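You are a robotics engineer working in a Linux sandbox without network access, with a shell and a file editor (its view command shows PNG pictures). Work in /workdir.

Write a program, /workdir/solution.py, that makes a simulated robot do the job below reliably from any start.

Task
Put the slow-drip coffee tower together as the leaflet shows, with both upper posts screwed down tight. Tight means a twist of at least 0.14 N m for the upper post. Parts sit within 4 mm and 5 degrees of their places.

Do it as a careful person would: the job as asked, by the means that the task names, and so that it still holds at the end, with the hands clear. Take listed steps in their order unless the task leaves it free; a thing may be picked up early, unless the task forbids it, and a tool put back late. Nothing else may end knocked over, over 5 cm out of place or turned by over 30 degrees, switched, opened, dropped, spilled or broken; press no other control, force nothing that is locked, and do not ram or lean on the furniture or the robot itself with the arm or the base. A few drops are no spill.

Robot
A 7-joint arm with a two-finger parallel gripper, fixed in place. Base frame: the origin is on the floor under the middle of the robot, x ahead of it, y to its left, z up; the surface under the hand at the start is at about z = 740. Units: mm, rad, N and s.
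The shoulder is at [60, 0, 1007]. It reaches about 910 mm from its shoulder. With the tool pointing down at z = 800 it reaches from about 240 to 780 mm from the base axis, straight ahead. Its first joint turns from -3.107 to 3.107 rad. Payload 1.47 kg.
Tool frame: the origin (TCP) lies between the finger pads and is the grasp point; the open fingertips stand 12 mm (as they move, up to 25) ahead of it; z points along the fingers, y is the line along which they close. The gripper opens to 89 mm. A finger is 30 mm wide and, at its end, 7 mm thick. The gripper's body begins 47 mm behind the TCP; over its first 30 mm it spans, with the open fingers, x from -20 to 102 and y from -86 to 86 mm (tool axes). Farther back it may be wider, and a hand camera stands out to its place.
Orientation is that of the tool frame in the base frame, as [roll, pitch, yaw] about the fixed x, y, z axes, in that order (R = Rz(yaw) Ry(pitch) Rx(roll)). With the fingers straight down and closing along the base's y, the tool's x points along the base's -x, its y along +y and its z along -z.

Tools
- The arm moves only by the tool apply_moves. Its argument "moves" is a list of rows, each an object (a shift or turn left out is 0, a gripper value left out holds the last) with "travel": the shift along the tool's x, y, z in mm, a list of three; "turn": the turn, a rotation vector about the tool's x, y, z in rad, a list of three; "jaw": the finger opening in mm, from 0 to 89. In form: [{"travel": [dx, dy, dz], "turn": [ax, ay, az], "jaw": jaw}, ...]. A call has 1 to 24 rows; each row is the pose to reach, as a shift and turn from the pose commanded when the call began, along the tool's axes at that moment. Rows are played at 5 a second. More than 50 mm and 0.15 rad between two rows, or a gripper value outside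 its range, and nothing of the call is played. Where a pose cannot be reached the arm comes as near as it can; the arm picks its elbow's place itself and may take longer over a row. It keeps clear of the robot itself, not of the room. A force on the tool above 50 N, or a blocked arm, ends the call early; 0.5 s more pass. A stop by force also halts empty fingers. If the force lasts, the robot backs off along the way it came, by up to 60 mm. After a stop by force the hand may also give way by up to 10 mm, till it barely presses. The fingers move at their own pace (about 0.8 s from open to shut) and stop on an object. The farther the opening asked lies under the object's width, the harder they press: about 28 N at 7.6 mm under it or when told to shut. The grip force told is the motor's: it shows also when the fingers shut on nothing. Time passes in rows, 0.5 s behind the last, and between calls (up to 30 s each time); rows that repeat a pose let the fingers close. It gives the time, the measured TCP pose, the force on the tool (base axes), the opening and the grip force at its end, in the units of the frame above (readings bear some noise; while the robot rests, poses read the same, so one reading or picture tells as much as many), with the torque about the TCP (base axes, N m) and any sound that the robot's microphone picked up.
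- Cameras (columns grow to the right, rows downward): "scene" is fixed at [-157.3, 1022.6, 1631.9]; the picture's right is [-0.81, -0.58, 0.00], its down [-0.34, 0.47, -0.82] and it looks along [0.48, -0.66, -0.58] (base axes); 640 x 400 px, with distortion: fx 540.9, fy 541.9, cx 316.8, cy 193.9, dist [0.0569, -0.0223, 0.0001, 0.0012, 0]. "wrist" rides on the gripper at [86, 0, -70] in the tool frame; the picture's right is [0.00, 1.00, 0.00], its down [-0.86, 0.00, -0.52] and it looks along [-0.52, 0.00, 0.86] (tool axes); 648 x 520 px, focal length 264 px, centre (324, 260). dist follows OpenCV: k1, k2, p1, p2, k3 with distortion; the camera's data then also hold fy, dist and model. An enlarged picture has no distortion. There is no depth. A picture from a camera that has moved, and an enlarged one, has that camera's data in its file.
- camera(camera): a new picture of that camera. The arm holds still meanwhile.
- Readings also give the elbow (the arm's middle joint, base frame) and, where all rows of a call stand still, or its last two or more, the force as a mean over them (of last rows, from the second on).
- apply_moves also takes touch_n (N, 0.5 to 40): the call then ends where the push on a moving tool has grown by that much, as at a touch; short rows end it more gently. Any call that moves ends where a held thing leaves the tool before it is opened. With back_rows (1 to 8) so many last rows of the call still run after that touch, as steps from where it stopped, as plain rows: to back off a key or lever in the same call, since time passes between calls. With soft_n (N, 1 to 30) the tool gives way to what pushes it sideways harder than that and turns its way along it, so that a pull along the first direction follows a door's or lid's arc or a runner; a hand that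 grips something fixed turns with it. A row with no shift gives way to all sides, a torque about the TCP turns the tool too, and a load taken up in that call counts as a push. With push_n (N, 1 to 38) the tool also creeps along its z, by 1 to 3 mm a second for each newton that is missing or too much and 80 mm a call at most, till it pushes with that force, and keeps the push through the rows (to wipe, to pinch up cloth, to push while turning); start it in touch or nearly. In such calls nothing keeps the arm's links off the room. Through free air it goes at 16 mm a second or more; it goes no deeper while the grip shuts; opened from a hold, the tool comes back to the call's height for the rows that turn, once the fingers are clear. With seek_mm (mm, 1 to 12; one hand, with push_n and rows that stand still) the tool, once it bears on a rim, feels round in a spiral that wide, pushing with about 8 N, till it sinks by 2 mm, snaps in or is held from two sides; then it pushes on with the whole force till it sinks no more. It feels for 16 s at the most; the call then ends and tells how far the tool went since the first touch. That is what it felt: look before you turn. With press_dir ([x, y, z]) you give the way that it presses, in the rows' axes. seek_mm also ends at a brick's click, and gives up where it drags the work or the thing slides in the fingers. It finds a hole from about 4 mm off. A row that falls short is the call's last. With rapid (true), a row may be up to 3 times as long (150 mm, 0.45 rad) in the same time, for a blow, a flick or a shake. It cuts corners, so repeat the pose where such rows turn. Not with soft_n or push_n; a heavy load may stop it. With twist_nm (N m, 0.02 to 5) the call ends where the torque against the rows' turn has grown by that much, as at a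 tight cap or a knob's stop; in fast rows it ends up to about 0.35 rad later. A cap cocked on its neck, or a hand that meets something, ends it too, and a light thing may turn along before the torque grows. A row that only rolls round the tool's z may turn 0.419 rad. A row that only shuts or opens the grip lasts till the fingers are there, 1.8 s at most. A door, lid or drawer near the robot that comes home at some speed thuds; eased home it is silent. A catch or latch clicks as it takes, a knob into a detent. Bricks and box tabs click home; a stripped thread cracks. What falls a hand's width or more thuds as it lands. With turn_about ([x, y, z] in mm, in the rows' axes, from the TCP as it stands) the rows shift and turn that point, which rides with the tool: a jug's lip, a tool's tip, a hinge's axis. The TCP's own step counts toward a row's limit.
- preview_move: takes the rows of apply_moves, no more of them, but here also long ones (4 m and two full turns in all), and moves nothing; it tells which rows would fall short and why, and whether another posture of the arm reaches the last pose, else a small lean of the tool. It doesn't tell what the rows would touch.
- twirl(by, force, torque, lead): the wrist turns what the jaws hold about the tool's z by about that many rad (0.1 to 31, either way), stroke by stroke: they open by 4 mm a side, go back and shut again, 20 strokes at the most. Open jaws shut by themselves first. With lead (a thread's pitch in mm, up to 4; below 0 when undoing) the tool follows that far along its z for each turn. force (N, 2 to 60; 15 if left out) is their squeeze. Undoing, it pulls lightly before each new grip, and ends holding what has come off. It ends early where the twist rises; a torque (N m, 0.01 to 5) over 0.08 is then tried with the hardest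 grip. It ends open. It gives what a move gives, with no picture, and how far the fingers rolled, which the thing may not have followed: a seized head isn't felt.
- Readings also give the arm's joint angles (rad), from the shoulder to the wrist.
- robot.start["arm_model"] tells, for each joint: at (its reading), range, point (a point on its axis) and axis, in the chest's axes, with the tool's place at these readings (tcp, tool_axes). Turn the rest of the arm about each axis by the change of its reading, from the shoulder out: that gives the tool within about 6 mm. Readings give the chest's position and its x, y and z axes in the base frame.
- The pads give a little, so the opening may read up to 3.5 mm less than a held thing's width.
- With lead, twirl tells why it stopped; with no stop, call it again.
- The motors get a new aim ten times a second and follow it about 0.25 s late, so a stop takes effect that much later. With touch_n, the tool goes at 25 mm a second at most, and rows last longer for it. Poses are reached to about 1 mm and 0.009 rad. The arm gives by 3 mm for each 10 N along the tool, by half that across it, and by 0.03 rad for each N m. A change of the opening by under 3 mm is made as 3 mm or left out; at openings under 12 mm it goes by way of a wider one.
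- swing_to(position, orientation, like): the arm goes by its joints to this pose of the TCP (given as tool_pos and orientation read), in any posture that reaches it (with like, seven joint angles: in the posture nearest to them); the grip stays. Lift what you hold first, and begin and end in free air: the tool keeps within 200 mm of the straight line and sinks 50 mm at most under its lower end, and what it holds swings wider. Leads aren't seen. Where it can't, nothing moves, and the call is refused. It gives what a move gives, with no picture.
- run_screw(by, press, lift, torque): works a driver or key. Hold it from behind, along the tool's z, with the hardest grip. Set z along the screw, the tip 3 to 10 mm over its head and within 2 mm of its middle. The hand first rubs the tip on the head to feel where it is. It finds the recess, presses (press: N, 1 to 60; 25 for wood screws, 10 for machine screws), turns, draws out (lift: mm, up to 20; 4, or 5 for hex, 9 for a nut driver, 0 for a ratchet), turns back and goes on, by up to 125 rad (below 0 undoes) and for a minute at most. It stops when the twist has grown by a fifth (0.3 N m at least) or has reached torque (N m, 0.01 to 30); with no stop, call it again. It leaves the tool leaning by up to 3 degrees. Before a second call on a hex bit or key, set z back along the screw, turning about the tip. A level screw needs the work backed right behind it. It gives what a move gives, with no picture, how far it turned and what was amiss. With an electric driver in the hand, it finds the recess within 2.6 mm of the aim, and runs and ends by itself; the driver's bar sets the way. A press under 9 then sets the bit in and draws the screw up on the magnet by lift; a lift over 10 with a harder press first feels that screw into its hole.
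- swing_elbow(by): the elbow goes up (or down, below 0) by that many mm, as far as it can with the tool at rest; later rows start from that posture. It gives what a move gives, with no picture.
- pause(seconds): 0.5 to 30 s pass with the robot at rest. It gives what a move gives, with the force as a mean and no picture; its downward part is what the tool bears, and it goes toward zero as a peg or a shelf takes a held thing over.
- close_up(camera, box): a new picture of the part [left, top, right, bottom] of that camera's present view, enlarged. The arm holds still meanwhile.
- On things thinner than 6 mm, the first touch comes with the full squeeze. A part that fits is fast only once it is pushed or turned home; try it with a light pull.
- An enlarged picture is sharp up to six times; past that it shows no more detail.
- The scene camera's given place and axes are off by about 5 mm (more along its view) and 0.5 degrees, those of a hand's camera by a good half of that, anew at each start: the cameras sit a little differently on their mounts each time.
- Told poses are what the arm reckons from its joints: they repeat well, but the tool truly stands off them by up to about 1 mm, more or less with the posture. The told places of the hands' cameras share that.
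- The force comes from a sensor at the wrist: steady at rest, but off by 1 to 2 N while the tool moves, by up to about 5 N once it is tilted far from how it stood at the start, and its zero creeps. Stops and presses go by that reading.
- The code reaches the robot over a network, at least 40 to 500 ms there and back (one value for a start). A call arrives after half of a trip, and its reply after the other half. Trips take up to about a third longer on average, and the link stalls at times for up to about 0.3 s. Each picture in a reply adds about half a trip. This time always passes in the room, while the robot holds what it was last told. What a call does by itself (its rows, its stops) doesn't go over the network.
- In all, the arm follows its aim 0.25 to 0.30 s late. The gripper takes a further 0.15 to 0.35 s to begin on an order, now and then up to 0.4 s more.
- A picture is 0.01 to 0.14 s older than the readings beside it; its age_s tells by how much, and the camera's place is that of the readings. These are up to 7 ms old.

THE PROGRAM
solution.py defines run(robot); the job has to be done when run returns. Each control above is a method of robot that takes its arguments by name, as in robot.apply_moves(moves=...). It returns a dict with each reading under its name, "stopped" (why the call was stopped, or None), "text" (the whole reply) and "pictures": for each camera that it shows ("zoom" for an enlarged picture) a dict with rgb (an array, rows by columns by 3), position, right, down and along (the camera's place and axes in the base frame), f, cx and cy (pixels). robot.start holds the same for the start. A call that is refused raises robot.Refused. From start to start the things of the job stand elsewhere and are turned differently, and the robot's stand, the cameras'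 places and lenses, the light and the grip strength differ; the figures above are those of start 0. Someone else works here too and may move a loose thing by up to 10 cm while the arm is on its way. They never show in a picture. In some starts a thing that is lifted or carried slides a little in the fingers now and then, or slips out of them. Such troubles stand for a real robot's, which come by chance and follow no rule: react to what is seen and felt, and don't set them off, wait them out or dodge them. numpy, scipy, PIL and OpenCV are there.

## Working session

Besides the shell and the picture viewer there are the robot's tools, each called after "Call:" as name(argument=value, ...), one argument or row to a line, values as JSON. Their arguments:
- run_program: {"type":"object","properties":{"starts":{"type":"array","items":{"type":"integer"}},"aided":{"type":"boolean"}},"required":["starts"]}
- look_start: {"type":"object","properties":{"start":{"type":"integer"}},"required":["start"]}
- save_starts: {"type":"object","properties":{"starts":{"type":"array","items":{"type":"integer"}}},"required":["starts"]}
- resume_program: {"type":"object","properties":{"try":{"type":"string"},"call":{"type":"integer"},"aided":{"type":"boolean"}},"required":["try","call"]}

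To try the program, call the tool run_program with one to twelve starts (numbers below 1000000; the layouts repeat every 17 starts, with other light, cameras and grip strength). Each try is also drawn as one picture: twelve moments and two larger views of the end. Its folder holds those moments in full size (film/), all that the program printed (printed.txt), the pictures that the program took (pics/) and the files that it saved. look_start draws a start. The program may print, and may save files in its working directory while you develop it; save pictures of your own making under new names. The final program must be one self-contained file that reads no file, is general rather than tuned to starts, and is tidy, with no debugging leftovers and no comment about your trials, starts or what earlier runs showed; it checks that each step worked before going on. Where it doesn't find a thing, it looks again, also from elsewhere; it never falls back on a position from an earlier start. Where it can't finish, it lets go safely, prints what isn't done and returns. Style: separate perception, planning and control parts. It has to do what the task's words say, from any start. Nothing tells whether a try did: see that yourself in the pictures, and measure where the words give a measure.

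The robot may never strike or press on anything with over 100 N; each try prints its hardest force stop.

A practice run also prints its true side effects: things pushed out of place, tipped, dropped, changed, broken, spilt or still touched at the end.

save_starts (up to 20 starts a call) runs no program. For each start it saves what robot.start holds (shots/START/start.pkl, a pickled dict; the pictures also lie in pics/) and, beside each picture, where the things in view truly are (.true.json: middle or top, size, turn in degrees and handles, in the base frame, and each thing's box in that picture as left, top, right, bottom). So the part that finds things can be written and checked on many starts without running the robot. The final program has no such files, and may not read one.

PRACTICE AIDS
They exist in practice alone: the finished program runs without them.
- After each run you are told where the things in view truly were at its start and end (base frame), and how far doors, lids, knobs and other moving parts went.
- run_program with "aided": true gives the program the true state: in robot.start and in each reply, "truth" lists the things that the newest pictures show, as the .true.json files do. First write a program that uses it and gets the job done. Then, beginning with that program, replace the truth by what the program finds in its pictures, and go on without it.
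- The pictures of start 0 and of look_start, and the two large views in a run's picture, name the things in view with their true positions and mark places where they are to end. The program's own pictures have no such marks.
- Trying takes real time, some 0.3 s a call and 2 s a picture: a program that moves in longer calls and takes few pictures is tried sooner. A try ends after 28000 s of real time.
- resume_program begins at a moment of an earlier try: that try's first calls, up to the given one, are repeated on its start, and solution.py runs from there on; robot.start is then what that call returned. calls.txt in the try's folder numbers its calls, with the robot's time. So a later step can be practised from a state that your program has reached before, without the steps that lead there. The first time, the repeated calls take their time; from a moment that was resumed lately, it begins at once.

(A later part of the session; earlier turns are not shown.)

View /workdir/runs/028_start251/film.png

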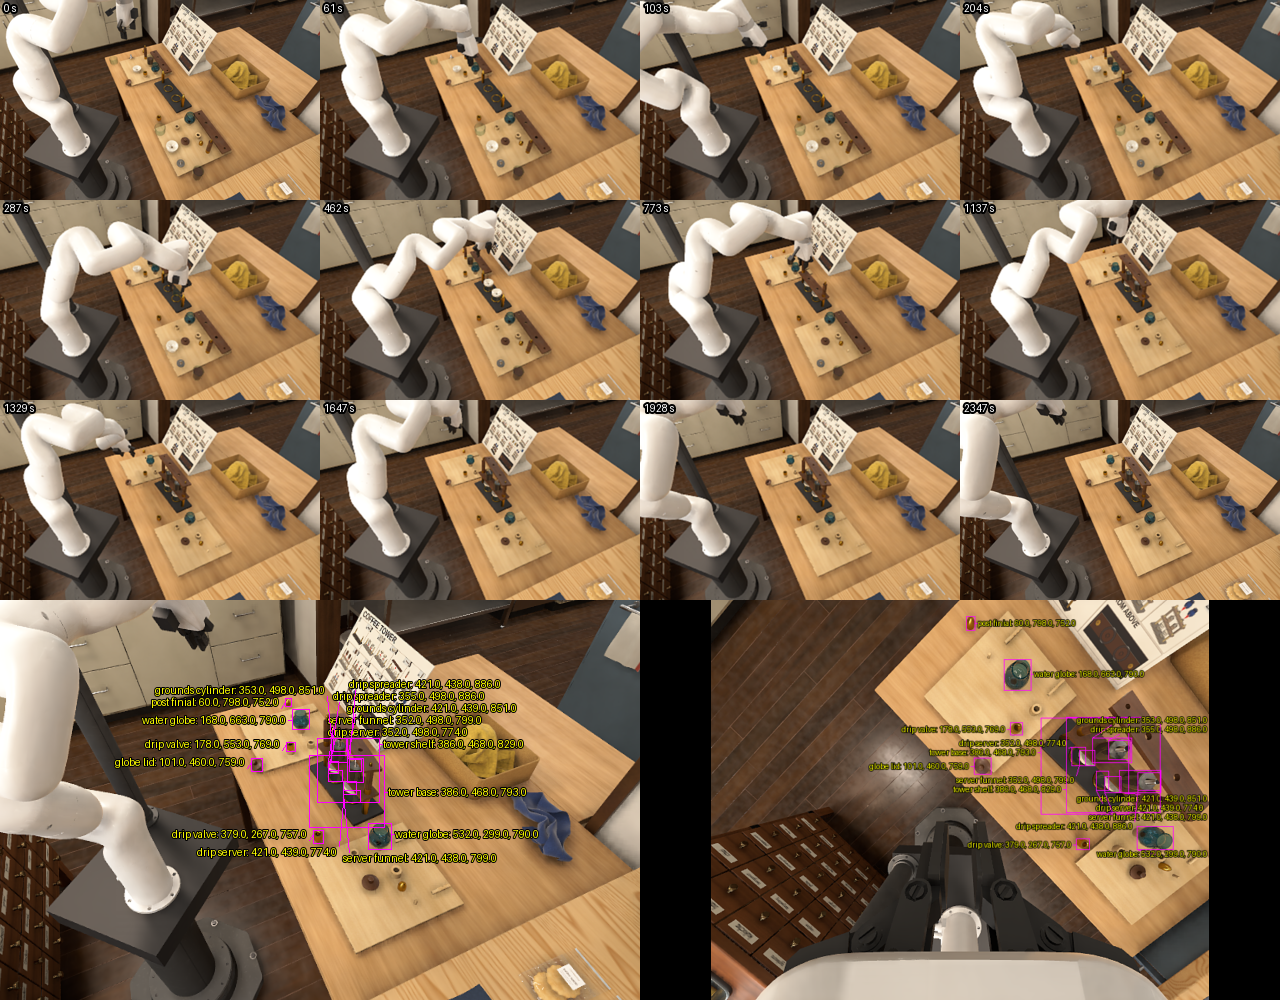

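View /workdir/runs/028_start257/film.png

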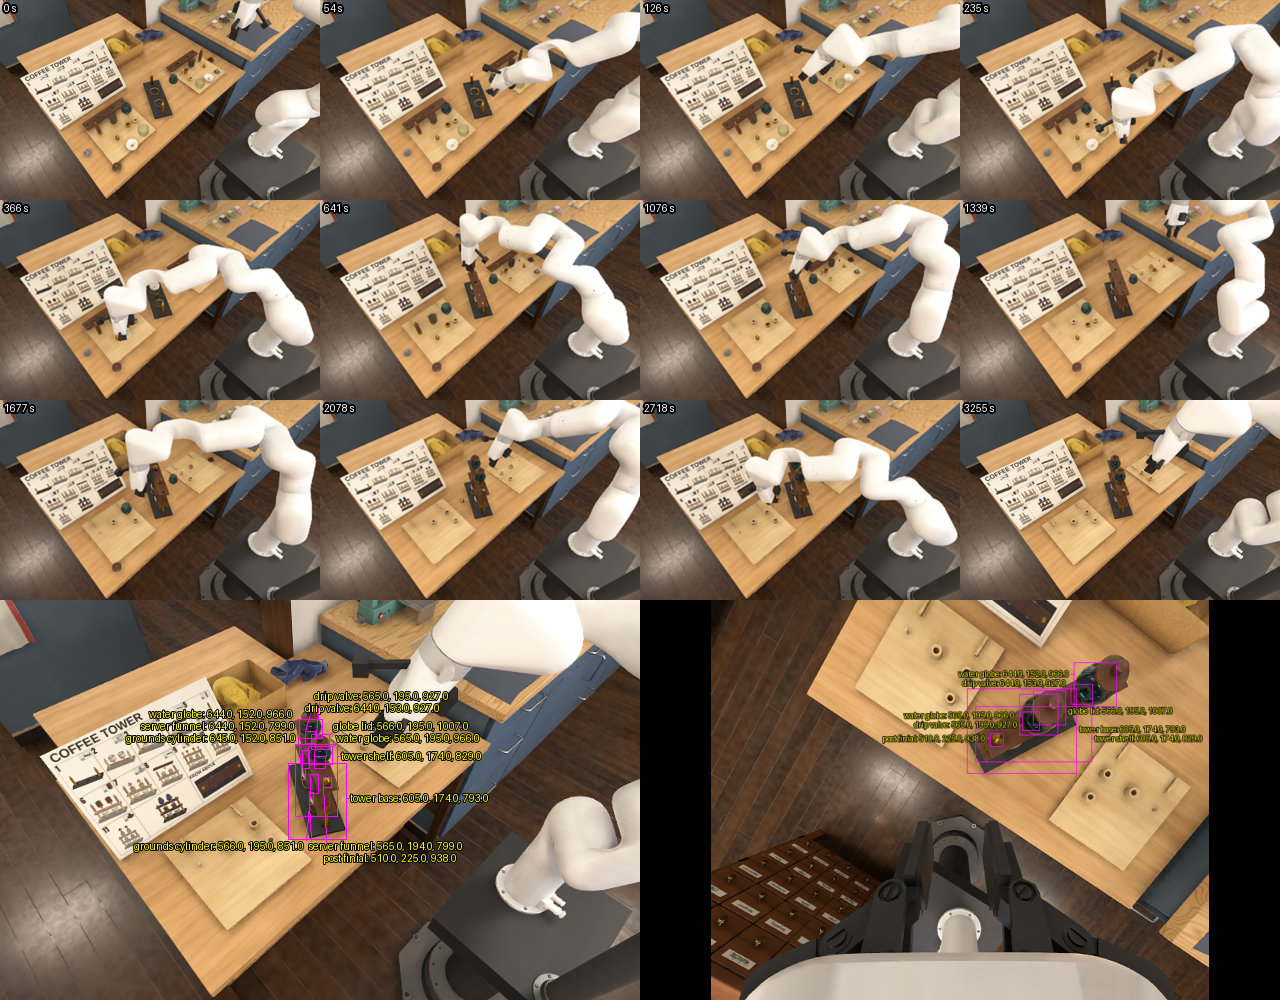

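```bash
cd /workdir && cat src/8_job.py
```

```text
# ======================================================================================
# The job
# ======================================================================================

TIGHTENING_TORQUE, POST_OPENING = 0.22, 36.0
FELT_WITHIN = 2.0                       # of its place, a part has to be felt to bear
HOVER = 7.0                             # over a seat, before a part goes in
SHUT = 3.0                              # the opening with nothing in the fingers
PADS_GIVE = (-2.0, 4.5)                 # how much less than a held part's width the opening may be
ALL_ROUND = np.array([1.15, 2.45, -2.45, -1.15])    # bearings to look at something from
MOST_TRIES = 9                          # at any one step of the leaflet


class Job:
    def __init__(self, robot):
        self.arm, self.kinematics, self.place = Arm(robot), Kinematics(robot.start), Workplace()
        self.camera, self.planner = Camera(robot, self.arm), Planner(self.kinematics)
        self.hold, self.taken_from, self.focus = None, None, None
        self.has_bearings, self.tight = False, set()

    # ---- getting about

    def body(self):
        """Points on the hand and on what it holds, in the tool frame."""
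        hand = hand_points(round(self.arm.opening))
        return np.vstack([hand, self.hold.points]) if self.hold else hand

    def go(self, goal):
        """Takes the hand, with what it holds, over everything in the way to a pose."""
        route = self.planner.route(self.arm.aim, goal, self.body(), self.place.terrain())
        if route is None:
            raise OutOfReach("there is no clear way for the hand")
        self.arm.follow(route.out)
        for leg in route.legs:
            self.arm.travel(leg)
        if route.down and self.arm.feel(route.down):
            raise Trouble("the hand met something on its way down")

    def carry_toward(self, goal):
        """Carries the held part low over the table for as much of the way as it can, so that it can't fall far."""
        terrain = self.place.terrain()
        inward = self.planner.inward(self.arm.aim, self.body(), terrain)
        if inward and self.arm.feel(inward):
            raise Trouble(f"a {self.hold.kind.name} has slipped or met something")
        tool = self.planner.low_stop(self.arm.aim, goal, self.body(), terrain)
        if tool is not None:
            with suppress(OutOfReach):
                self.go(tool)

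    def high_above(self, angle):
        """A pose for a wide view in that direction from the robot, and the spot that it looks at."""
        foot = self.kinematics.shoulder * [1, 1, 0] + NOMINAL_TABLE * UP
        target = foot + 540 * level(angle)
        return self.planner.aimed(foot + 440 * level(angle) + 540 * UP, target, self.camera.mount), target

    def swing(self, tool):
        """Takes the hand, which is high up already, to another such pose from whatever posture the arm is in."""
        if not self.arm.swing(tool, self.kinematics.solve(tool)):
            self.arm.unwind()
            self.arm.follow([tool])

    def withdraw(self):
        """Takes the hand up and away from everything."""
        tool = self.high_above(np.clip(heading(self.arm.tool[:3, 3] - self.kinematics.shoulder), -1.6, 1.6))[0]
        try:
            self.go(tool)
        except Trouble:
            self.arm.feel([shifted(self.arm.aim, max(0, tool[2, 3] - 60 - self.arm.aim[2, 3]) * UP)], touch=10)
            self.swing(tool)

    # ---- looking

    def overview(self, headings):
        """Whole pictures from high above."""
        views = []
        for angle in np.radians(headings):
            tool, target = self.high_above(angle)
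            if views:
                self.arm.follow([tool])
            else:
                self.swing(tool)
            views.append(self.camera.whole(target))
        return views

    def look_round(self, points, bearings, distance, border):
        """Pictures of these points from several sides."""
        views, target = [], (points.min(0) + points.max(0)) / 2
        if (self.arm.tool[:3, 3] - target) @ np.cross(UP, target) < 0:
            bearings = bearings[::-1]
        for bearing in bearings:
            tool = self.planner.vantage(target, bearing, distance, self.camera.mount, self.body(), self.place.terrain())
            if tool is not None:
                with suppress(OutOfReach):
                    self.go(tool)
                    views.append(self.camera.close_up(points, border))
        return views

    def look_at(self, thing, tool, stiffness, last=None):
        """Refits a thing from two close pictures, taken with the hand near this pose and turned like it."""
        views, others = [], self.place.near(thing)
        for lookout in self.planner.lookouts(tool, self.body(), self.hold, thing, self.camera.sight_from,
                                             self.place.terrain(), others, last):
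            self.go(lookout)
            views.append(self.camera.close_up(thing.points, 15))
            if self.hold:
                views[-1].mask(Thing(self.hold.kind, self.arm.tool @ self.hold.frame))
        seen = measure(thing, views, others, stiffness)
        if seen is None:
            self.focus, thing.score = thing.middle, 0.0
            raise Trouble(f"a {thing.kind.name} is not where it was")
        return seen

    def get_bearings(self):
        """Finds the table, the base and the boards, and calibrates the camera on the base."""
        place, wide = self.place, []
        place.loose, place.boards = [], []
        for headings in ((-25, 0, 25, 50, 75), (62, 37, 12, -12, -37, -62)):
            wide += self.overview(headings)
            place.table = Table(wide)
            bases = place.table.find(BASE, 1, wide, [])
            if bases:
                break
        else:
            raise Trouble("the base is nowhere to be seen")
        place.base, views = bases[0], []
        for spin in (-2.2, -0.75, 0.75, 2.2):
            axes = rotation((heading(place.base.middle) + spin) * UP) @ rotation(np.pi * X)
            self.go(pose(place.base.frame[:3, 3] + 235 * UP, axes))
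            views.append(self.camera.close_up(place.base.points, 12))
        views += self.look_round(place.base.points, (1.5, np.pi, -1.5), 270, 12) + wide
        place.base = calibrate(place.base, views)[0]
        place.base, self.camera.correction = calibrate(place.base, views, self.feel_plate() - PLATE)
        place.table.height = place.base.frame[2, 3]
        place.table.trace(wide)
        place.loose = place.table.find(SHELF, 2, wide, [place.base])
        boards = [place.table.board_under(shelf, wide) for shelf in place.loose]
        place.boards = [board for board in boards if board.score > 0.6 * FOUND]
        self.has_bearings = True

    def feel_plate(self):
        """The height of the base's plate, from a light touch with the shut fingers."""
        base = self.place.base.frame
        across = base[:3, 1] * np.sign(base[:3, 1] @ base[:3, 3])
        tool = pose(base[:3, 3] + (PLATE + fingertip(0)) * UP, rotation(heading(across) * UP) @ rotation(np.pi * X))
        self.arm.jaw(0)
        self.go(shifted(tool, 8 * UP))
        touched = self.arm.feel([shifted(tool, -8 * UP)], 1.0, 4)
        height = self.arm.tool[2, 3] - fingertip(0)
        self.arm.feel([shifted(self.arm.aim, 20 * UP)])
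        if not touched:
            raise Trouble("the base's plate is not where it was seen")
        return height

    def look_over(self, zones, turn=0.0):
        """Pictures of these circles on the table from all round."""
        views = []
        for middle, radius in sorted(zones, key=lambda zone: heading(zone[0])):
            area = circle(radius, self.place.table.height + 15, 50)[0] + middle * [1, 1, 0]
            views += self.look_round(area, ALL_ROUND + turn, 140 + 1.3 * radius, 0)
        return views

    def look_at_tower(self):
        points = np.vstack([thing.points[::20] for thing in (self.place.base, *self.place.placed.values())])
        return self.look_round(points, (1.0, 2.0, np.pi, -2.0, -1.0), 330, 20)

    def rounds(self):
        """Ever wider sets of views, each with the spots to search first in it and the least score for a find."""
        place = self.place
        usual = [(zone.middle - 15 * place.table.back, 230) for zone in (place.base, *place.boards)]
        if self.focus is not None:
            yield self.look_over([(self.focus, 160)]), (), FOUND
        yield self.look_over(usual), (), FOUND
        if place.placed:
            yield self.look_at_tower(), place.perches(), FOUND
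        yield self.look_over(place.table.zones(), 0.4), (), GLIMPSED
        yield self.look_over(usual, -0.5), (), GLIMPSED

    def survey(self):
        """Looks over the work area till every part has been found."""
        self.place.table.refuted.clear()
        for views, hints, least in self.rounds():
            self.place.review(views, hints, least)
            self.look_closer(views)
            if not any(map(self.place.missing, PARTS)):
                break
        self.focus = None

    def look_closer(self, views):
        """Has a close look at each part that these views have shown only faintly."""
        visited = []
        for _ in range(10):
            for part in [part for part in self.place.loose if part.is_faint and part not in visited][:1]:
                visited.append(part)
                close_views = self.look_round(part.points, ALL_ROUND, 200 + part.kind.shape.radius, 35)
                self.place.verify(part, close_views, views)

    # ---- handling parts

    def take(self, part, transfer):
        hold, tool, opening, tuck = transfer.hold, transfer.pick.tool, transfer.pick.opening, transfer.pick.tuck
        depth = max(hold.depth, tuck)
        self.arm.jaw(opening)
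        seen = self.look_at(part, shifted(backed_off(tool, tuck), hold.depth * UP), FREE, backed_off(tool, depth + 12))
        motion, part.frame = seen.frame @ inverse(part.frame), seen.frame
        tool, self.focus = motion @ tool, part.middle
        if np.linalg.norm(turn_of(motion)) > 0.4:
            raise Trouble(f"a {part.kind.name} lies otherwise than it seemed to")
        try:
            self.grip(part, hold, Stance(tool, opening, tuck=tuck))
        except Trouble:
            self.planner.failed.append(tool)
            self.let_go(opening, depth)
            raise
        self.place.loose.remove(part)
        self.taken_from = part.frame

    def grip(self, part, hold, stance):
        """Slides the open fingers onto a part, shuts them and lifts it."""
        arm, tool, tuck = self.arm, stance.tool, stance.tuck
        if arm.feel([backed_off(tool, max(hold.depth, tuck)), tool]):
            if arm.off_by(tool) > 4:
                raise Trouble(f"the fingers met something beside a {part.kind.name}")
            arm.play([backed_off(arm.aim, 1.5)])
        grasped = inverse(arm.tool) @ part.frame
        arm.jaw(0)
        if not PADS_GIVE[0] < hold.width - arm.opening < PADS_GIVE[1]:
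            raise Trouble(f"the fingers have not closed on a {part.kind.name} as they should")
        self.hold = Hold(part.kind, shifted(grasped, -apply(grasped, part.kind.shape.middle)[1] * Y), hold.width)
        way_out = [shifted(backed_off(arm.aim, back), rise * UP) for back, rise in ((0, 4), (tuck, 4), (tuck, LIFT))]
        if arm.feel(way_out if tuck else way_out[2:], touch=15):
            raise Trouble(f"a {part.kind.name} could not be lifted")

    def holding(self):
        return self.hold is not None and self.arm.opening > SHUT

    def let_go(self, opening, depth):
        self.hold = None
        self.arm.jaw(opening)
        self.arm.feel([backed_off(self.arm.aim, depth + 12)])

    def check_hold(self):
        """Sees how the part sits in the fingers now; tells whether it has slid."""
        if not self.holding():
            raise Trouble(f"a {self.hold.kind.name} has slipped out of the fingers")
        held = Thing(self.hold.kind, self.arm.tool @ self.hold.frame)
        seen = refit_in_hand(held, self.camera.close_up(held.points, 22))
        self.hold = Hold(seen.kind, inverse(self.arm.tool) @ seen.frame, self.hold.width)
        return np.linalg.norm(seen.points - held.points, axis=1).max() > 2.5

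    def line_up(self, step, stance):
        """Brings the held part over its seat, as both are now seen; gives the stance with the part at home."""
        place, above = self.place, (step.kind.entry + HOVER) * UP
        seen = self.look_at(place.landmark(step), shifted(stance.tool, above), LEVEL)
        place.go_by(step, seen)
        for look in range(5):
            if self.check_hold():
                stance = self.planner.stance(place.seat(step), self.hold, place.terrain(), above[2])
                if stance is None:
                    raise Trouble(f"a {step.kind.name} has slid too far in the fingers")
            elif look:
                break
            self.go(shifted(self.hold.tool_for(place.seat(step), stance.tool), above))
        stance = Stance(self.hold.tool_for(place.seat(step), stance.tool), stance.opening)
        self.arm.feel([shifted(stance.tool, above)])
        return stance

    def put(self, step, stance):
        """Seats the held part, and sees that it sits right."""
        place, allowance = self.place, FELT_WITHIN + THREAD_LENGTH * (step.kind is POST)
        for push in (10.0, 16.0, 25.0):
            stance = self.line_up(step, stance)
            short = self.arm.lower(stance.tool)
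            if allowance < short < step.kind.entry - FELT_WITHIN and self.holding():
                short = self.arm.lower(stance.tool, push)
            if short > allowance and self.holding():
                short = self.arm.seek(stance.tool, push)
            if short < allowance and self.holding():
                break
            self.arm.feel([shifted(self.arm.aim, (step.kind.entry + HOVER) * UP)], touch=15)
        else:
            raise Trouble(f"a {step.kind.name} does not go into its place")
        part = Thing(step.kind, place.seat(step))
        place.loose.append(part)
        self.focus = part.middle
        self.let_go(stance.opening, self.hold.depth)
        seen = refine(part, [self.camera.close_up(part.points, 12)], RESTING, place.near(part), CLOSE_REACHES)
        if seen.score < FOUND or not place.is_seated(step, seen):
            raise Trouble(f"a {step.kind.name} does not sit right")
        place.loose.remove(part)
        place.placed[step] = part

    def set_down(self, frame, stance):
        """Sets the held part down off the tower, and finds out how it has come to rest."""
        self.go(shifted(self.hold.tool_for(frame, stance.tool), LIFT * UP))
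        self.check_hold()
        home = self.hold.tool_for(frame, stance.tool)
        self.arm.feel([shifted(home, LIFT * UP)])
        if self.arm.lower(home) > 8 and self.hold.kind.spout and frame[2, 2] > 0.99:
            self.arm.seek(home, 10.0)
        part = Thing(self.hold.kind, self.arm.tool @ self.hold.frame)
        self.place.loose.append(part)
        self.focus = part.middle
        self.let_go(stance.opening, self.hold.depth)

    def clearing(self, parts, seat):
        """The part to set aside, with the way to do it: one of these, to lie more handily, or one that hems them in."""
        place, planner = self.place, self.planner
        for part in parts:
            if not place.burdens(part):
                yield part, planner.removal(part, place.berths(part), place.terrain(part), seat)
        for part in parts:
            gaps = {other: other.distance(part.probes).min() for other in place.loose if other is not part}
            neighbours = sorted((other for other in gaps if gaps[other] < 90), key=gaps.get)
            if neighbours and planner.can_grasp(part, place.terrain(part, *neighbours)):
                neighbours.sort(key=lambda other: not planner.can_grasp(part, place.terrain(part, other)))
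            else:
                neighbours = []
            for other in place.burdens(part) + neighbours:
                if not place.burdens(other):
                    berths = [berth for berth in place.berths(other) if part.distance(berth[:3, 3]) > 70]
                    yield other, planner.removal(other, berths, place.terrain(other))

    def nudge(self, part, path):
        """Pushes a part lightly with the shut fingers, and comes back the same way."""
        entry, start, end = path
        self.arm.jaw(0)
        self.go(entry)
        self.focus = part.middle + (end - start)[:3, 3]
        if not self.arm.feel([start], touch=4):
            self.arm.feel([end], 3.0, 4)
            self.arm.feel([start])
        self.arm.feel([entry])

    def make_room(self, parts, seat=None):
        """Frees one of these parts by setting something aside or pushing it into the open; tells whether it could."""
        for mover, transfer in self.clearing(parts, seat):
            if transfer:
                self.take(mover, transfer)
                self.set_down(transfer.seat, transfer.place)
                return True
        for part in parts:
            path = self.planner.dislodging(part, self.place.terrain(part))
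            if path:
                self.nudge(part, path)
                return True
        return False

    def fit(self, step):
        """Takes a part of the step's kind to its seat, or makes room for that."""
        place, seat = self.place, self.place.seat(step)
        blockers, parts = place.blockers(step), [part for part in place.loose if part.kind is step.kind]
        if not parts:
            raise Trouble(f"no {step.kind.name} is to be found")
        for part in sorted(parts, key=lambda part: np.linalg.norm(part.middle - seat[:3, 3])):
            place.table.yield_to(part)
            if not place.burdens(part) and blockers in ([], [part]):
                transfer = self.planner.transfer(part, seat, place.terrain(part))
                if transfer:
                    self.take(part, transfer)
                    self.carry_toward(transfer.place.tool)
                    return self.put(step, transfer.place)
            if step.kind is SHELF and len(parts) > 1 and self.make_room([part], seat):    # while the tower is low
                return self.survey()
        if not self.make_room(blockers or parts, None if blockers else seat):
            raise Trouble(f"no {(blockers or parts)[0].kind.name} can be reached")
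        return self.survey()

    def tighten(self, step):
        """Screws an upper post down till it takes the torque, and sees that it has come down on the shelf."""
        place, post = self.place, self.place.placed[step]
        tool = self.planner.over_post(place.seat(step))
        if tool is None:
            raise Trouble("a post is too far off to be turned")
        self.focus = post.middle
        self.arm.jaw(POST_OPENING)
        self.go(tool)
        resists = any("twist" in (self.arm.twirl(
            by=31.0, force=15.0, torque=TIGHTENING_TORQUE, lead=THREAD_PITCH)["stopped"] or "") for _ in range(8))
        self.arm.jaw(POST_OPENING)
        self.arm.unwind()
        seen = self.look_at(post, self.arm.aim, STANDING)
        if not resists or (seen.frame - place.seat(step))[2, 3] > SEATED_WITHIN:
            raise Trouble("a post is not screwed down")
        post.frame = level_with(seen.frame, place.seat(step))
        self.tight.add(step)

    # ---- the whole

    def pending(self):
        self.tight &= set(self.place.placed)
        return [step for step in self.place.steps
                if step not in (self.tight if step.kind is POST else self.place.placed)]

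    def empty_hand(self):
        """Sets down whatever is held: where it came from, in the open or, failing that, on what is under it."""
        if self.hold:
            self.arm.jaw(0)
        try:
            if self.holding():
                terrain, held = self.place.terrain(), Thing(self.hold.kind, self.arm.tool @ self.hold.frame)
                for frame in [self.taken_from] + self.place.berths(held):
                    stance = self.planner.stance(frame, self.hold, terrain, LIFT)
                    if stance:
                        return self.set_down(frame, stance)
        except Trouble as trouble:
            self.report(trouble)
        if self.holding():
            self.arm.feel([shifted(self.arm.aim, -400 * UP)], touch=4)
            self.let_go(self.hold.width + 12, self.hold.depth)
        if self.hold:
            self.hold, self.focus = None, self.arm.tool[:3, 3]
        return None

    def take_stock(self):
        """Empties the hand and finds out how things lie now."""
        self.empty_hand()
        if self.place.base:
            self.withdraw()
        if not self.has_bearings:
            self.get_bearings()
        self.survey()

    def assemble(self):
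        """Works through the leaflet, taking stock anew after each trouble."""
        tries, informed = Counter(), False
        while self.pending() and tries[self.pending()[0]] < MOST_TRIES:
            tries[self.pending()[0]] += 1
            try:
                if not informed:
                    self.take_stock()
                informed = True
                for step in self.pending()[:1]:
                    if step in self.place.placed:
                        self.tighten(step)
                    else:
                        self.fit(step)
                if not self.pending():
                    self.place.review(self.look_at_tower())
            except (Trouble, self.arm.robot.Refused) as trouble:
                self.report(trouble)
                informed = False

    def finish(self):
        """Leaves the hand empty and clear of everything."""
        try:
            self.empty_hand()
            if self.place.base:
                self.withdraw()
        except (Trouble, self.arm.robot.Refused) as trouble:
            self.report(trouble)

    def report(self, trouble):
        print(f"Trouble: {trouble}.")


def run(robot):
    job = Job(robot)
    job.assemble()
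    job.finish()
    pending = job.pending()
    print("Not done: " + ", ".join(step.kind.name for step in pending) if pending else "The tower is complete.")
```

```bash
cd /workdir && cat src/2_kit.py src/4_scene.py | head -c 29900
```

```text
# ======================================================================================
# The kit and the hand
# ======================================================================================

PLATE, LOWER_POST, UPPER_POST, STUD = 12.0, 85.0, 85.0, 21.0
SHELF_WIDTH, SHELF_THICKNESS = 50.0, 8.0
THREAD_PITCH, THREAD_LENGTH = 1.0, 5.0
LOWER_SHELF_TOP = LOWER_POST + SHELF_THICKNESS
UPPER_SHELF_TOP = LOWER_SHELF_TOP + UPPER_POST + SHELF_THICKNESS
POST_PITCH, BREWER_PITCH = 108.0, 45.0
BOARD_TOP, RAIL_TOP, PEG_TOP, HOLDER_TOP = 10.0, 18.0, 24.0, 28.0
HOLDERS, PEG = [(0, -73), (85, -73), (85, -143)], (-85, -73)    # on a board, from the middle of its shelf


@dataclass(frozen=True, eq=False)
class Kind:
    """A kind of part. Its frame lies in the middle of its foot, with z up its axis."""

    name: str
    shape: Shape
    colour: str
    grips: tuple = ()               # where the fingers may take it: (width, from this height, to this height)
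    entry: float = 0.0              # how far it and its seat overlap once it is home
    round: bool = True
    spout: bool = False
    rests: tuple = (0, BOARD_TOP)   # how high above the table its foot may be when it stands upright
    rights_from: float = 0.0        # the tilt, in degrees, from which it falls back on its foot


def lathe(*profile, clear=False):
    return Shape(Lathe(profile, clear=clear), step=2.0)


def spouted(name, shape, colour, grips, spout):
    return Kind(name, shape, colour, grips, spout, spout=True, rests=(0, BOARD_TOP, HOLDER_TOP - spout))


def post_profile(radius, foot, shoulder):
    top = shoulder + STUD
    return [(0, foot), (radius, foot), (radius, shoulder), (4, shoulder), (4, top - 2.5), (2.7, top), (0, top)]


def in_pairs(profile, pitch):
    return [Lathe(profile, side * pitch * X) for side in (-1, 1)]


def base_solids():
    ring = [(23, PLATE), (28, PLATE), (28, PLATE + 6), (24.5, PLATE + 6), (23, PLATE + 4)]
    return [Block((-129.7, -49.7, 0.5), (129.7, 49.7, PLATE - 0.5)),
            *in_pairs(post_profile(9, PLATE, LOWER_POST), POST_PITCH), *in_pairs(ring, BREWER_PITCH)]


def shelf_shape():
    holes = [(side * x, 0, radius) for side in (-1, 1) for x, radius in ((POST_PITCH, 4.75), (BREWER_PITCH, 6.5))]
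    return Shape(Block((-125, -SHELF_WIDTH / 2, 0), (125, SHELF_WIDTH / 2, SHELF_THICKNESS), holes))


def board_shape(hand):
    """A parts board with its rails, holders and peg; its frame lies on the table under the middle of its shelf."""
    holder = [(6.5, BOARD_TOP), (12, BOARD_TOP), (12, HOLDER_TOP), (6.5, HOLDER_TOP)]
    peg = [(0, BOARD_TOP), (3.7, BOARD_TOP), (3.7, PEG_TOP), (0, PEG_TOP)]
    return Shape(Block((-130, -249.5, 0), (130, 30.5, BOARD_TOP)),
                 *(Block((x - 4, -28, BOARD_TOP), (x + 4, 28, RAIL_TOP)) for x in (-80, 80)),
                 *(Lathe(holder, (hand * x, y, 0)) for x, y in HOLDERS), Lathe(peg, (hand * PEG[0], PEG[1], 0)))


BASE = Kind("base", Shape(*base_solids()), "slate", round=False, rests=(0,))
STAND = Kind("stand", Shape(*in_pairs(post_profile(10, LOWER_SHELF_TOP, LOWER_SHELF_TOP + UPPER_POST), POST_PITCH),
                            Block((-125, -25, LOWER_POST), (125, 25, LOWER_SHELF_TOP)), *base_solids()),
             "slate", round=False, rests=(0,))
BOARDS = {Kind("board", board_shape(hand), "wood", round=False, rests=(0,)): hand for hand in (-1, 1)}
SHELF = Kind("shelf", shelf_shape(), "walnut", ((SHELF_WIDTH, 0, SHELF_THICKNESS),), STUD, round=False,
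             rests=(0, BOARD_TOP, RAIL_TOP), rights_from=55)
POST = Kind("post", lathe(*post_profile(10, 0, UPPER_POST)), "walnut", ((20, 40, UPPER_POST),), 13)
SERVER = Kind("server", lathe((0, 0), (22, 0), (22, 6.5), (27, 11), (27, 45), (24, 45), (24, 11), (0, 11), clear=True),
              "glass", ((54, 11, 45),), 6, rights_from=35)
FUNNEL = Kind("funnel", lathe((5, 0), (21, 0), (23, 2.5), (23, 7), (28, 7), (28, 18), (5, 4)),
              "white", ((56, 7, 18),), 7, rights_from=70)
SPREADER = Kind("spreader", lathe((0, 0), (16.8, 0), (17.8, 1.5), (17.8, 5), (6, 5), (6, 24.6), (4.6, 26), (0, 26)),
                "steel", ((12, 5, 25), (35.6, 1.5, 5)), 12, rights_from=50)
FINIAL = Kind("finial", lathe((5.6, 0), (10, 0), (10, 12.3), (7.3, 19.6), (2, 25), (0, 25), (0, 14), (4.6, 14),
                              (4.6, 1.5)), "brass", ((20, 0, 12.5),), 13, rights_from=30)
LID = Kind("lid", lathe((0, 0), (13.8, 0), (16, 3), (16, 7), (21, 7), (21, 10), (13, 13), (6, 13), (7.5, 16), (7.5, 26),
                        (5.5, 28), (0, 28)), "walnut", ((15, 16, 26), (42, 7, 10)), 7, rights_from=65)
CYLINDER = spouted("cylinder", Shape(
    Lathe([(0, 0), (4, 0), (6, 3), (6, 16), (22, 16), (22, 68), (19, 68), (19, 19), (0, 19)], clear=True),
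    Lathe([(0, 19), (18.8, 19), (18.8, 55.6), (0, 55.6)]), step=2.0), "grounds", ((44, 16, 68),), 16)
VALVE = spouted("valve", lathe((0, 0), (4, 0), (5.8, 3), (5.8, 16), (11.85, 16), (11.85, 34), (7.8, 34), (6.55, 32.6),
                               (6.5, 21), (0, 21)), "brass", ((24.6, 18, 34),), 16)
GLOBE = spouted("globe", lathe((0, 0), (4, 0), (6, 3), (6, 12), (12, 12), (21, 19), (26.4, 28), (28, 38), (25.6, 48),
                               (20, 56), (20, 68), (17, 68), (17, 55), (24, 38), (10, 15), (0, 15)),
                "teal", ((40, 56, 68), (56, 30, 44)), 12)
PARTS = (SHELF, POST, GLOBE, FUNNEL, LID, CYLINDER, SERVER, SPREADER, VALVE, FINIAL)    # the plainest to see first


@dataclass(frozen=True, eq=False)
class Step:
    """One part of the leaflet: where its foot goes in the base's frame, and the step whose part bears it."""

    kind: Kind
    along: float
    height: float
    support: "Step" = None


def leaflet():
    """The steps in the leaflet's order."""
    def pair(kind, pitch, height, supports=(None, None)):
        return [Step(kind, side * pitch, height, support) for side, support in zip((-1, 1), supports)]

    servers = pair(SERVER, BREWER_PITCH, PLATE)
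    funnels = pair(FUNNEL, BREWER_PITCH, PLATE + 45 - FUNNEL.entry, servers)
    lower_shelf = [Step(SHELF, 0, LOWER_POST)]
    posts = pair(POST, POST_PITCH, LOWER_SHELF_TOP)
    cylinders = pair(CYLINDER, BREWER_PITCH, LOWER_SHELF_TOP - CYLINDER.entry, 2 * lower_shelf)
    spreaders = pair(SPREADER, BREWER_PITCH, cylinders[0].height + 56, cylinders)
    upper_shelf = [Step(SHELF, 0, LOWER_SHELF_TOP + UPPER_POST)]
    valves = pair(VALVE, BREWER_PITCH, UPPER_SHELF_TOP - VALVE.entry, 2 * upper_shelf)
    finials = pair(FINIAL, POST_PITCH, UPPER_SHELF_TOP, posts)
    globes = pair(GLOBE, BREWER_PITCH, valves[0].height + 34 - GLOBE.entry, valves)
    lids = pair(LID, BREWER_PITCH, globes[0].height + 68 - LID.entry, globes)
    return (servers + funnels + lower_shelf + posts + cylinders + spreaders
            + upper_shelf + valves + finials + globes + lids)


WIDEST_OPENING = 89.0


def fingertip(opening):
    """How far the fingertips stand ahead of the TCP: each finger swings on a 55 mm link."""
    return np.sqrt(55.0 ** 2 - (opening / 2 - 9) ** 2) - 30


def finger_blocks(opening):
    """Plate, backing and knuckle of both fingers, in the tool frame."""
    layers = [(15, 0, 7, -40, 0), (8, 7, 14, -42, -8.3), (13, 2, 26, -62, -38)]
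    tip, blocks = fingertip(opening), []
    for side, (half, inner, outer, back, front) in product((-1, 1), layers):
        near, far = sorted(side * (opening / 2 + y) for y in (inner, outer))
        blocks.append(Block((-half, near, tip + back), (half, far, tip + front)))
    return blocks


def body_blocks(opening):
    """Linkage, palm, housing, camera with its strut, connector and wrist, in the tool frame."""
    links = 58 + 29 * opening / WIDEST_OPENING
    return [Block((-14, -links, -95), (14, links, -42)), Block((-24, -46, -75), (24, 46, -46)),
            Block((-41, -54, -140), (41, 54, -62)), Block((68, -17, -100), (108, 17, -54)),
            Block((30, -17, -135), (95, 17, -82)), Block((-62, -22, -115), (-35, 22, -76)),
            Block((-50, -50, -215), (50, 50, -135))]


@cache
def hand_points(*openings):
    """Points on the hand, with its fingers at each of these openings."""
    return np.vstack([block.surface(3.0) for opening in openings for block in finger_blocks(opening)]
                     + [block.surface(8.0) for block in body_blocks(max(openings))])


# ======================================================================================
# Perception: finding things on the table
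# ======================================================================================

NOMINAL_TABLE = 740.0
NEIGHBOURS_HEIGHT = 125.0               # furniture beside the table is taken to rise so far above it
LEAFLET_SLOPE, LEAFLET_HEIGHT = 1.5, 260.0
CLOSE_REACHES = (4, 3, 2, 1, 0.7)
PLAN_CELL = 4.5
FLOOR_PLAN = PLAN_CELL * lattice(np.arange(-20, 240), np.arange(-170, 220), [0.0]).reshape(260, 390, 3)


def plan_cells(points, fineness=1):
    """Indices into the floor plan, or into one whose cells are so many times finer."""
    whole = (fineness * ((points[..., :2] - FLOOR_PLAN[0, 0, :2]) / PLAN_CELL + 0.5)).astype(int)
    whole = np.clip(whole, 0, fineness * np.array(FLOOR_PLAN.shape[:2]) - 1)
    return whole[..., 0], whole[..., 1]


def disc(radius):
    return cv2.getStructuringElement(cv2.MORPH_ELLIPSE, (2 * round(radius) + 1,) * 2)


def all_round(tilt, step):
    """Rotations that tilt the z axis so far, in directions about a step apart."""
    count = max(1, int(np.ceil(2 * np.pi * np.sin(tilt) / step - 0.01)))
    return [axes_along(np.sin(tilt) * level(2 * np.pi * k / count) + np.cos(tilt) * UP) for k in range(count)]


@cache
def attitudes_of(kind):
    """The ways in which a thing may lie, in groups, each with how likely it is."""
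    if not kind.round:
        return [([rotation(yaw * UP) for yaw in np.arange(0, np.pi, 0.04)], 1.0)]
    groups = {(0,): 1.0, (15, 30): 0.3, (45, 60, 75, 90, 105): 0.25, (125, 150, 180): 0.1}
    step = min(0.27, 8 / kind.shape.radius)
    return [([axes for tilt in np.radians(tilts) for axes in all_round(tilt, step)], odds)
            for tilts, odds in groups.items()]


def stood_up(thing, foot):
    """The thing set upright on the spot, with its foot at that height."""
    axes = np.eye(3) if thing.kind.round else rotation(heading(thing.frame[:3, 0]) * UP)
    offset = axes @ thing.kind.shape.middle
    return Thing(thing.kind, pose([*(thing.middle - offset)[:2], foot], axes))


def foreground(things, kind):
    """The things, but for the flat ones against which that kind stands out."""
    return [thing for thing in things if thing.kind not in BOARDS and (thing.kind is not BASE or kind is CYLINDER)]


def nearest_views(views, thing, others=()):
    """The four best of the views that show a good part of a thing."""
    views = [view for view in views if view.shows(thing.probes, others).mean() > 0.3]
    return sorted(views, key=lambda view: np.linalg.norm(view.aim - thing.middle))[:4]


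def lengthwise(fit, views, others):
    """The fit or, if the pictures bear that out better, a long thing slid along itself or a lying one end over end."""
    if not fit.kind.round:
        slides = lattice(spread(-15, 15, 1.5), spread(-3, 3, 1.5), [0]) @ fit.frame[:3, :3].T
        guesses = [Thing(fit.kind, fit.frame @ pose(far * X)) for far in range(-120, 121, 30) if fit.kind.grips]
    else:
        slides = spread(-0.5, 0.5, 1.5 / fit.kind.shape.radius)[:, None] * fit.kind.shape.radius * fit.axis
        guesses = [fit.turned(rotation(np.pi * unit(np.cross(UP, fit.axis))))] * bool(abs(fit.axis[2]) < 0.7)
    rivals = [refine(sweep(guess, views, slides, others), views, FREE, others, CLOSE_REACHES) for guess in guesses]
    return best_of([fit] + rivals, fit, 0.03)


def turned_about(fit, views, others):
    """The fit or, if it leaves doubt and close views bear that out better, a round part in another attitude."""
    if fit.score > BEYOND_DOUBT or not fit.kind.round:
        return fit
    shifts = lattice(*3 * [spread(-12, 12, 2.4)])
    guesses = ranked(sweep(fit.turned(axes @ fit.frame[:3, :3].T), views, shifts)
                     for attitudes, _ in attitudes_of(fit.kind) for axes in attitudes)
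    return best_of([fit] + [refit(guess, views, others) for guess in guesses[:3]], fit, 0.06)


def refit(thing, views, others, stiffness=FREE):
    """A thing refitted near where it was, and upright unless the pictures speak against that."""
    stiffness = stiffness if thing.kind.grips else LEVEL
    seen = refine(thing, views, stiffness, others, CLOSE_REACHES)
    if seen.score < PLAINLY_FOUND:
        may_have_turned = stiffness is FREE and not (thing.kind.round and thing.axis[2] > 0.99)
        yaws = (0, -0.08, 0.08, -0.16, 0.16) if may_have_turned else (0,)
        shifts = lattice(*2 * [spread(-8, 8, 1.5)], [0])
        nearby = best_of([sweep(thing.turned(rotation(yaw * UP)), views, shifts, others) for yaw in yaws])
        seen = best_of([seen, refine(nearby, views, stiffness, others, CLOSE_REACHES[1:])], seen, 0.05)
    if stiffness is not FREE:
        return seen
    seen = lengthwise(seen, views, others)
    if seen.axis[2] < np.cos(0.12):
        return seen
    upright = refine(seen.turned(axes_along(seen.axis).T), views, STANDING, others, CLOSE_REACHES[-3:])
    return best_of([upright, seen], upright, 0.06)


def bears_out(seen, thing):
    """Whether a fit is good enough; one that stays where the thing was needs less to go on."""
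    return seen.score > FOUND * (0.75 if np.linalg.norm(seen.points - thing.points, axis=1).max() < 3.5 else 1)


def measure(thing, views, others, stiffness):
    """A thing refitted from close views; None if one that should show it there doesn't."""
    views = [view for view in views if view.outline(thing, 120, others)[2].sum() > 15]
    if not views:
        return None
    seen = refit(thing, views, others, stiffness)
    if stiffness is FREE:
        seen = turned_about(seen, views, others)
    scores = [refine(seen, [view], FIXED, others, (1,)).score for view in views]
    return seen if bears_out(seen, thing) and min(scores) > 0.5 * FOUND else None


def confirm(thing, views, others):
    """Refits a thing in place if these views show it well; tells whether it is still there."""
    views = nearest_views(views, thing, others)
    if len(views) < 2:
        return True
    seen = refit(thing, views, others)
    if not bears_out(seen, thing):
        return False
    thing.frame = seen.frame
    return True


def calibrate(base, views, felt_height=None):
    """Finds how the camera sits on its mount, and the base's pose, from pictures of the base from all round."""
    base, correction, stiffness = Thing(base.kind, base.frame), np.eye(4), 1e-3 * np.eye(10)
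    if felt_height:
        base.frame, stiffness[2, 2] = stood_up(base, felt_height).frame, 1e9
    for reach in (9, 6, 4, 3, 2, 1.5, 1, 1):
        rows = []
        for view in views:
            view.stand_at(view.told @ correction)
            points, tangents, weights = view.outline(base, 300)
            across, offsets, sure = view.offsets(points, tangents, reach)
            rows.append((np.c_[across, np.cross(points - base.middle, across)[:, 2], -across @ view.frame[:3, :3],
                               np.cross(across, points - view.eye) @ view.frame[:3, :3]], offsets, sure * weights))
        slopes, offsets, weights = map(np.concatenate, zip(*rows))
        change = robust_step(slopes, offsets, weights, reach, stiffness, np.zeros(10))
        base.frame = pose(base.frame[:3, 3] + change[:3], rotation(change[3] * UP) @ base.frame[:3, :3])
        correction = correction @ pose(change[4:7], rotation(change[7:]))
    for view in views:
        view.stand_at(view.told @ correction)
    return base, correction


class Table:
    """The table top as the views show it, and the search for things on it."""

    def __init__(self, views):
        self.height, self.refuted = NOMINAL_TABLE, []
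        ahead = FLOOR_PLAN[(np.abs(np.linalg.norm(FLOOR_PLAN, axis=2) - 550) < 130)] + self.height * UP
        tones = np.vstack([view.tones[view.cells(view.project(ahead[view.shows(ahead)]))] for view in views])
        self.tone = np.median(tones[tones[:, 0] > np.percentile(tones[:, 0], 90) - 0.4], 0)
        self.trace(views)

    def plan_of(self, colour, views, height=0.0, area=None, others=()):
        """The colour's share in each cell of the floor plan at that height, and how many views show the cell."""
        area = np.ones(FLOOR_PLAN.shape[:2], bool) if area is None else area
        points = FLOOR_PLAN[area] + (self.height + height) * UP
        share, count = np.zeros((2, *area.shape), np.float32)
        for view in views:
            tint, shown = view.tint(colour, self.tone).copy(), view.shows(points)
            for other in others:
                for piece in other.pieces:
                    view.paint_out(tint, piece)
            share[area] += tint[view.cells(view.project(points))] * shown
            count[area] += shown
        return share / np.maximum(count, 1), count

    def trace(self, views):
        """Outlines the table top, and the leaflet that stands at its back."""
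        wood = cv2.morphologyEx(np.uint8(self.plan_of("wood", views)[0] > 0.7), cv2.MORPH_OPEN, disc(2))
        outline = max(cv2.findContours(wood, cv2.RETR_EXTERNAL, cv2.CHAIN_APPROX_SIMPLE)[0], key=cv2.contourArea)
        hull = cv2.approxPolyDP(cv2.convexHull(outline), 1.0, True)
        self.top = cv2.fillConvexPoly(np.zeros_like(wood), hull, 1) > 0
        corners = FLOOR_PLAN[hull[:, 0, 1], hull[:, 0, 0]]
        sides = np.roll(corners, -1, 0) - corners
        front = np.argmax(np.linalg.norm(sides, axis=1) / np.linalg.norm(corners + sides / 2, axis=1))
        self.back = unit(np.cross(sides[front], UP))
        self.back *= np.sign(self.back @ corners[front])
        robot = np.int32([[np.argmin(np.abs(FLOOR_PLAN[0, :, 1])) + k, 0] for k in (-60, 60)])[:, None]
        free = cv2.fillConvexPoly(np.zeros_like(wood), cv2.convexHull(np.vstack([hull, robot])), 1)
        self.surroundings = NEIGHBOURS_HEIGHT * (1.0 - cv2.dilate(free, disc(2)))
        self.ground = cv2.dilate(np.uint8(self.top), disc(4)) > 0    # where something may have come to lie
        paper = cv2.morphologyEx(np.uint8(self.plan_of("steel", views)[0] > 0.5), cv2.MORPH_CLOSE, disc(2))
        depth, side = FLOOR_PLAN @ self.back, FLOOR_PLAN @ np.cross(UP, self.back)
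        for blob in cv2.findContours(paper, cv2.RETR_EXTERNAL, cv2.CHAIN_APPROX_NONE)[0]:
            cells = blob[:, 0, 1], blob[:, 0, 0]
            if np.ptp(side[cells]) > 100 and depth[cells].min() > corners[front] @ self.back + 250:
                ramp = np.clip(LEAFLET_SLOPE * (depth - depth[cells].min() + 6), 0, LEAFLET_HEIGHT)
                ramp *= (side > side[cells].min() - 15) & (side < side[cells].max() + 15)
                self.surroundings = np.maximum(self.surroundings, ramp)
                self.ground &= ramp < 15

    @cached_property
    def margins(self):
        """How far each cell of the floor plan is inside the table's edge."""
        return PLAN_CELL * cv2.distanceTransform(np.uint8(self.top), cv2.DIST_L2, 3)

    def yield_to(self, part):
        """Moves the surroundings back a little if a part has been seen to lie within them."""
        cells = plan_cells(part.middle + 0.7 * (part.points - part.middle))
        for _ in range(3):
            if (self.surroundings[cells] == NEIGHBOURS_HEIGHT).any():
                self.surroundings = cv2.erode(self.surroundings, disc(1))

    def zones(self):
        """Circles, as (middle, radius), that together cover the table as far as the arm reaches."""
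        cells = FLOOR_PLAN[self.top & self.ground & (np.linalg.norm(FLOOR_PLAN, axis=2) < 880)]
        strips = np.array_split(cells[np.argsort(cells @ np.cross(UP, self.back))], 4)
        halves = [half for strip in strips for half in np.array_split(strip[np.argsort(strip @ self.back)], 2)]
        return [(half.mean(0), 200) for half in halves]

    def outline_seeds(self, kind, views, others):
        """Spots where the outline of an upright thing of that kind meets edges, each with its votes."""
        shifts, fits = lattice(*2 * [spread(-5 * PLAN_CELL, 5 * PLAN_CELL, 2.5)], (0, BOARD_TOP / 2, BOARD_TOP)), []
        for spot in FLOOR_PLAN[::10, ::10][self.ground[::10, ::10]]:
            guess = Thing(kind, pose(spot + self.height * UP))
            fits.append(sweep(guess, nearest_views(views, guess), shifts))
        return [(fit.middle * [1, 1, 0], fit.score) for fit in fits
                if fit.score > 0.1 and all(other.distance(fit.middle) > 15 for other in others)]

    def colour_seeds(self, kind, views, others):
        """Spots in the colour of that kind of thing, each with its votes; strips along the border don't count."""
        size = min(kind.shape.radius, 28 if kind.round else np.inf) / PLAN_CELL
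        area, votes = self.ground, np.zeros(self.top.shape, np.float32)
        for height in {kind.shape.middle[2] * kind.round + 5, 15}:
            share, seen = self.plan_of(kind.colour, views, height, area, others)
            share = cv2.morphologyEx(np.where(area, share ** 2, 1), cv2.MORPH_TOPHAT, disc(20))
            votes = np.maximum(votes, cv2.GaussianBlur(share * np.minimum(seen / 2, 1), (0, 0), 0.45 * size))
        peaks = (votes == cv2.dilate(votes, disc(0.6 * size))) & (votes > 0.02)
        return list(zip(FLOOR_PLAN[peaks], votes[peaks]))

    def seeds(self, kind, count, views, others):
        """The likeliest spots for that kind of thing: so many by its colour and, for glass, as many by its outline."""
        others, seeds = foreground(others, kind), []
        for seeder in [self.outline_seeds] * (kind.colour == "glass") + [self.colour_seeds]:
            enough = len(seeds) + count
            for spot, votes in sorted(seeder(kind, views, others), key=lambda seed: -seed[1]):
                if len(seeds) < enough and all(np.linalg.norm(spot - known) > 10 for known, _ in seeds):
                    seeds.append((spot, votes))
        return seeds

    def propped(self, kind, spot, views, others):
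        """The middle of the long body of that kind's colour round a spot, and the attitudes that lie along it."""
        spot = spot * [1, 1, 0]
        area, body = self.top & (np.linalg.norm(FLOOR_PLAN - spot, axis=2) < 200), [spot + [X, -X]]
        for height in range(4, 220, 9):
            share, seen = self.plan_of(kind.colour, views, height, area, foreground(others, kind))
            body.append(FLOOR_PLAN[share * np.minimum(seen / 3, 1) > 0.7] + height * UP)
        along, middle = cv2.fitLine(np.float32(np.vstack(body)), cv2.DIST_WELSCH, 30, 0.1, 0.01).reshape(2, 3)
        angles = lattice(spread(-np.pi / 2, np.pi / 2, 0.2), spread(-0.06, 0.06, 0.06) - np.arcsin(along[2]),
                         spread(-0.04, 0.04, 0.04) + heading(along))
        return middle * [1, 1, 0], Rotation.from_euler("xyz", angles).as_matrix()

    def search(self, kind, spot, views, attitudes, others):
        """The best fit near a spot, from first guesses in these attitudes."""
        sunk = 0 if self.top[plan_cells(spot)] else 10    # into the gap beside the table
        floor = spot[2] - 4 if spot[2] > self.height + 25 else self.height - sunk
        spot, span = np.r_[spot[:2], floor + 20], 8 + 0.22 * kind.shape.radius
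        others = [other for other in others if other.distance(spot) < 150]
        views = sorted(views, key=lambda view: np.linalg.norm(view.aim - spot) - 1e4 * view.shows(spot[None])[0])[:4]
        step = max(2.5, 1.8 / np.mean([view.scale for view in views]), span / 12)
        tints, guesses = [view.tint(kind.colour, self.tone) for view in views], []
        for axes in attitudes:
            rests = kind.rests if axes[2, 2] > 0.999 else (0, 3.5, 7, 10, 14, 18)
            guess = Thing(kind, pose(axes=axes))
            guess.frame = shifted(guess.frame, [*(spot - guess.middle)[:2], floor - guess.points[:, 2].min()])
            shifts = lattice(spread(-span, span, step), spread(-span, span, step), rests)
            guesses.append(sweep(guess, views, shifts, others if len(attitudes) == 1 else (), tints))
        guesses = ranked(guesses)[:4 if kind.round else 20]
        fits = [refine(guess, views, FREE if kind.grips else STANDING, others, (1.5 * step, step, 1.5, 1))
                for guess in guesses if guess is guesses[0] or guess.score > 0.78 * guesses[0].score]
        fits = [self.settled(lengthwise(fit, views, others), views, others) for fit in ranked(fits)[:4]]
        return best_of([self.judged(fit, views, others) for fit in fits])

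    def settled(self, fit, views, others):
        """The fit, or the thing upright on what is under it where the pictures bear that out about as well."""
        options = [fit]
        for rest in fit.kind.rests:
            if fit.axis[2] > 0.97 and abs(fit.frame[2, 3] - self.height - rest) < 5:
                options.append(refine(stood_up(fit, self.height + rest), views, RESTING, others, (2, 1)))
                options[-1].score += 0.04
        return best_of(options)

    def judged(self, fit, views, others):
        """The fit, marked down where its colour is wrong, it was barely seen or it could not lie so."""
        inside = fit.points[::7]
        shown = [view.shows(inside, others) for view in views]
        shares = [view.tint(fit.kind.colour, self.tone)[view.cells(view.project(inside))][seen]
                  for view, seen in zip(views, shown)]
        fit.score *= min(1.0, (0.85 if fit.kind.colour == "glass" else 0.4) + 2 * np.concatenate(shares + [[0]]).mean())
        heights = fit.points[:, 2] - self.height
        gaps = [np.where(self.top[plan_cells(fit.points)], heights, np.abs(heights))]
        gaps += [other.distance(fit.points) for other in others]
        doubts = [sum(seen.mean() > 0.3 for seen in shown) < 2,
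                  fit.kind.round and min(gap.min() for gap in gaps) > 3,
                  any(np.mean(gap < -2.5) > 0.03 for gap in gaps)]
        doubts += [1 + (other.kind is fit.kind) for other in others if np.linalg.norm(other.middle - fit.middle) < 12]
        doubts += [other.kind is fit.kind and np.abs(other.points - fit.points).mean() < 3 for other in self.refuted]
        fit.score *= 0.65 ** sum(doubts)
        return fit

    def find(self, kind, wanted, views, others, hints=(), least=FOUND):
        """Up to so many things of that kind, apart from those that are known; the hints are tried first.

        The longer the search goes on, the fainter the finds that it is content with, down to the least score.
        """
        seeds, found = [(hint, 1.0) for hint in hints] + self.seeds(kind, 14, views, others), []
        searches = [(votes * odds, spot, attitudes) for spot, votes in seeds for attitudes, odds in attitudes_of(kind)]
        if kind is SHELF:
            searches += [(votes / 2, *self.propped(kind, spot, views, others)) for spot, votes in seeds[:4]]
        for done, (_, spot, attitudes) in enumerate(sorted(searches, key=lambda search: -search[0])):
            if sum(thing.score > max(PLAINLY_FOUND - 0.004 * done, FOUND + 0.05) for thing in found) >= wanted:
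                break
            if all(thing.score < PLAINLY_FOUND or np.linalg.norm((thing.middle - spot)[:2]) > kind.shape.radius * 0.7
                   for thing in found):
                fit = self.search(kind, spot, views, attitudes, others)
                rivals = [thing for thing in found if np.mean(thing.distance(fit.points) < 1.5) > 0.1]
                if fit.score > max([least] + [rival.score for rival in rivals]):
                    found = [thing for thing in found if thing not in rivals] + [fit]
        return ranked(found)[:wanted]

    def board_under(self, shelf, views):
        """The parts board that a shelf lies on."""
        along = shelf.frame[:3, 0] * np.sign(shelf.frame[:3, 1] @ self.back)
        frame = pose([*shelf.frame[:2, 3], self.height], rotation(heading(along) * UP))
        return best_of([refine(Thing(kind, frame), views, RESTING, [shelf]) for kind in BOARDS])
```

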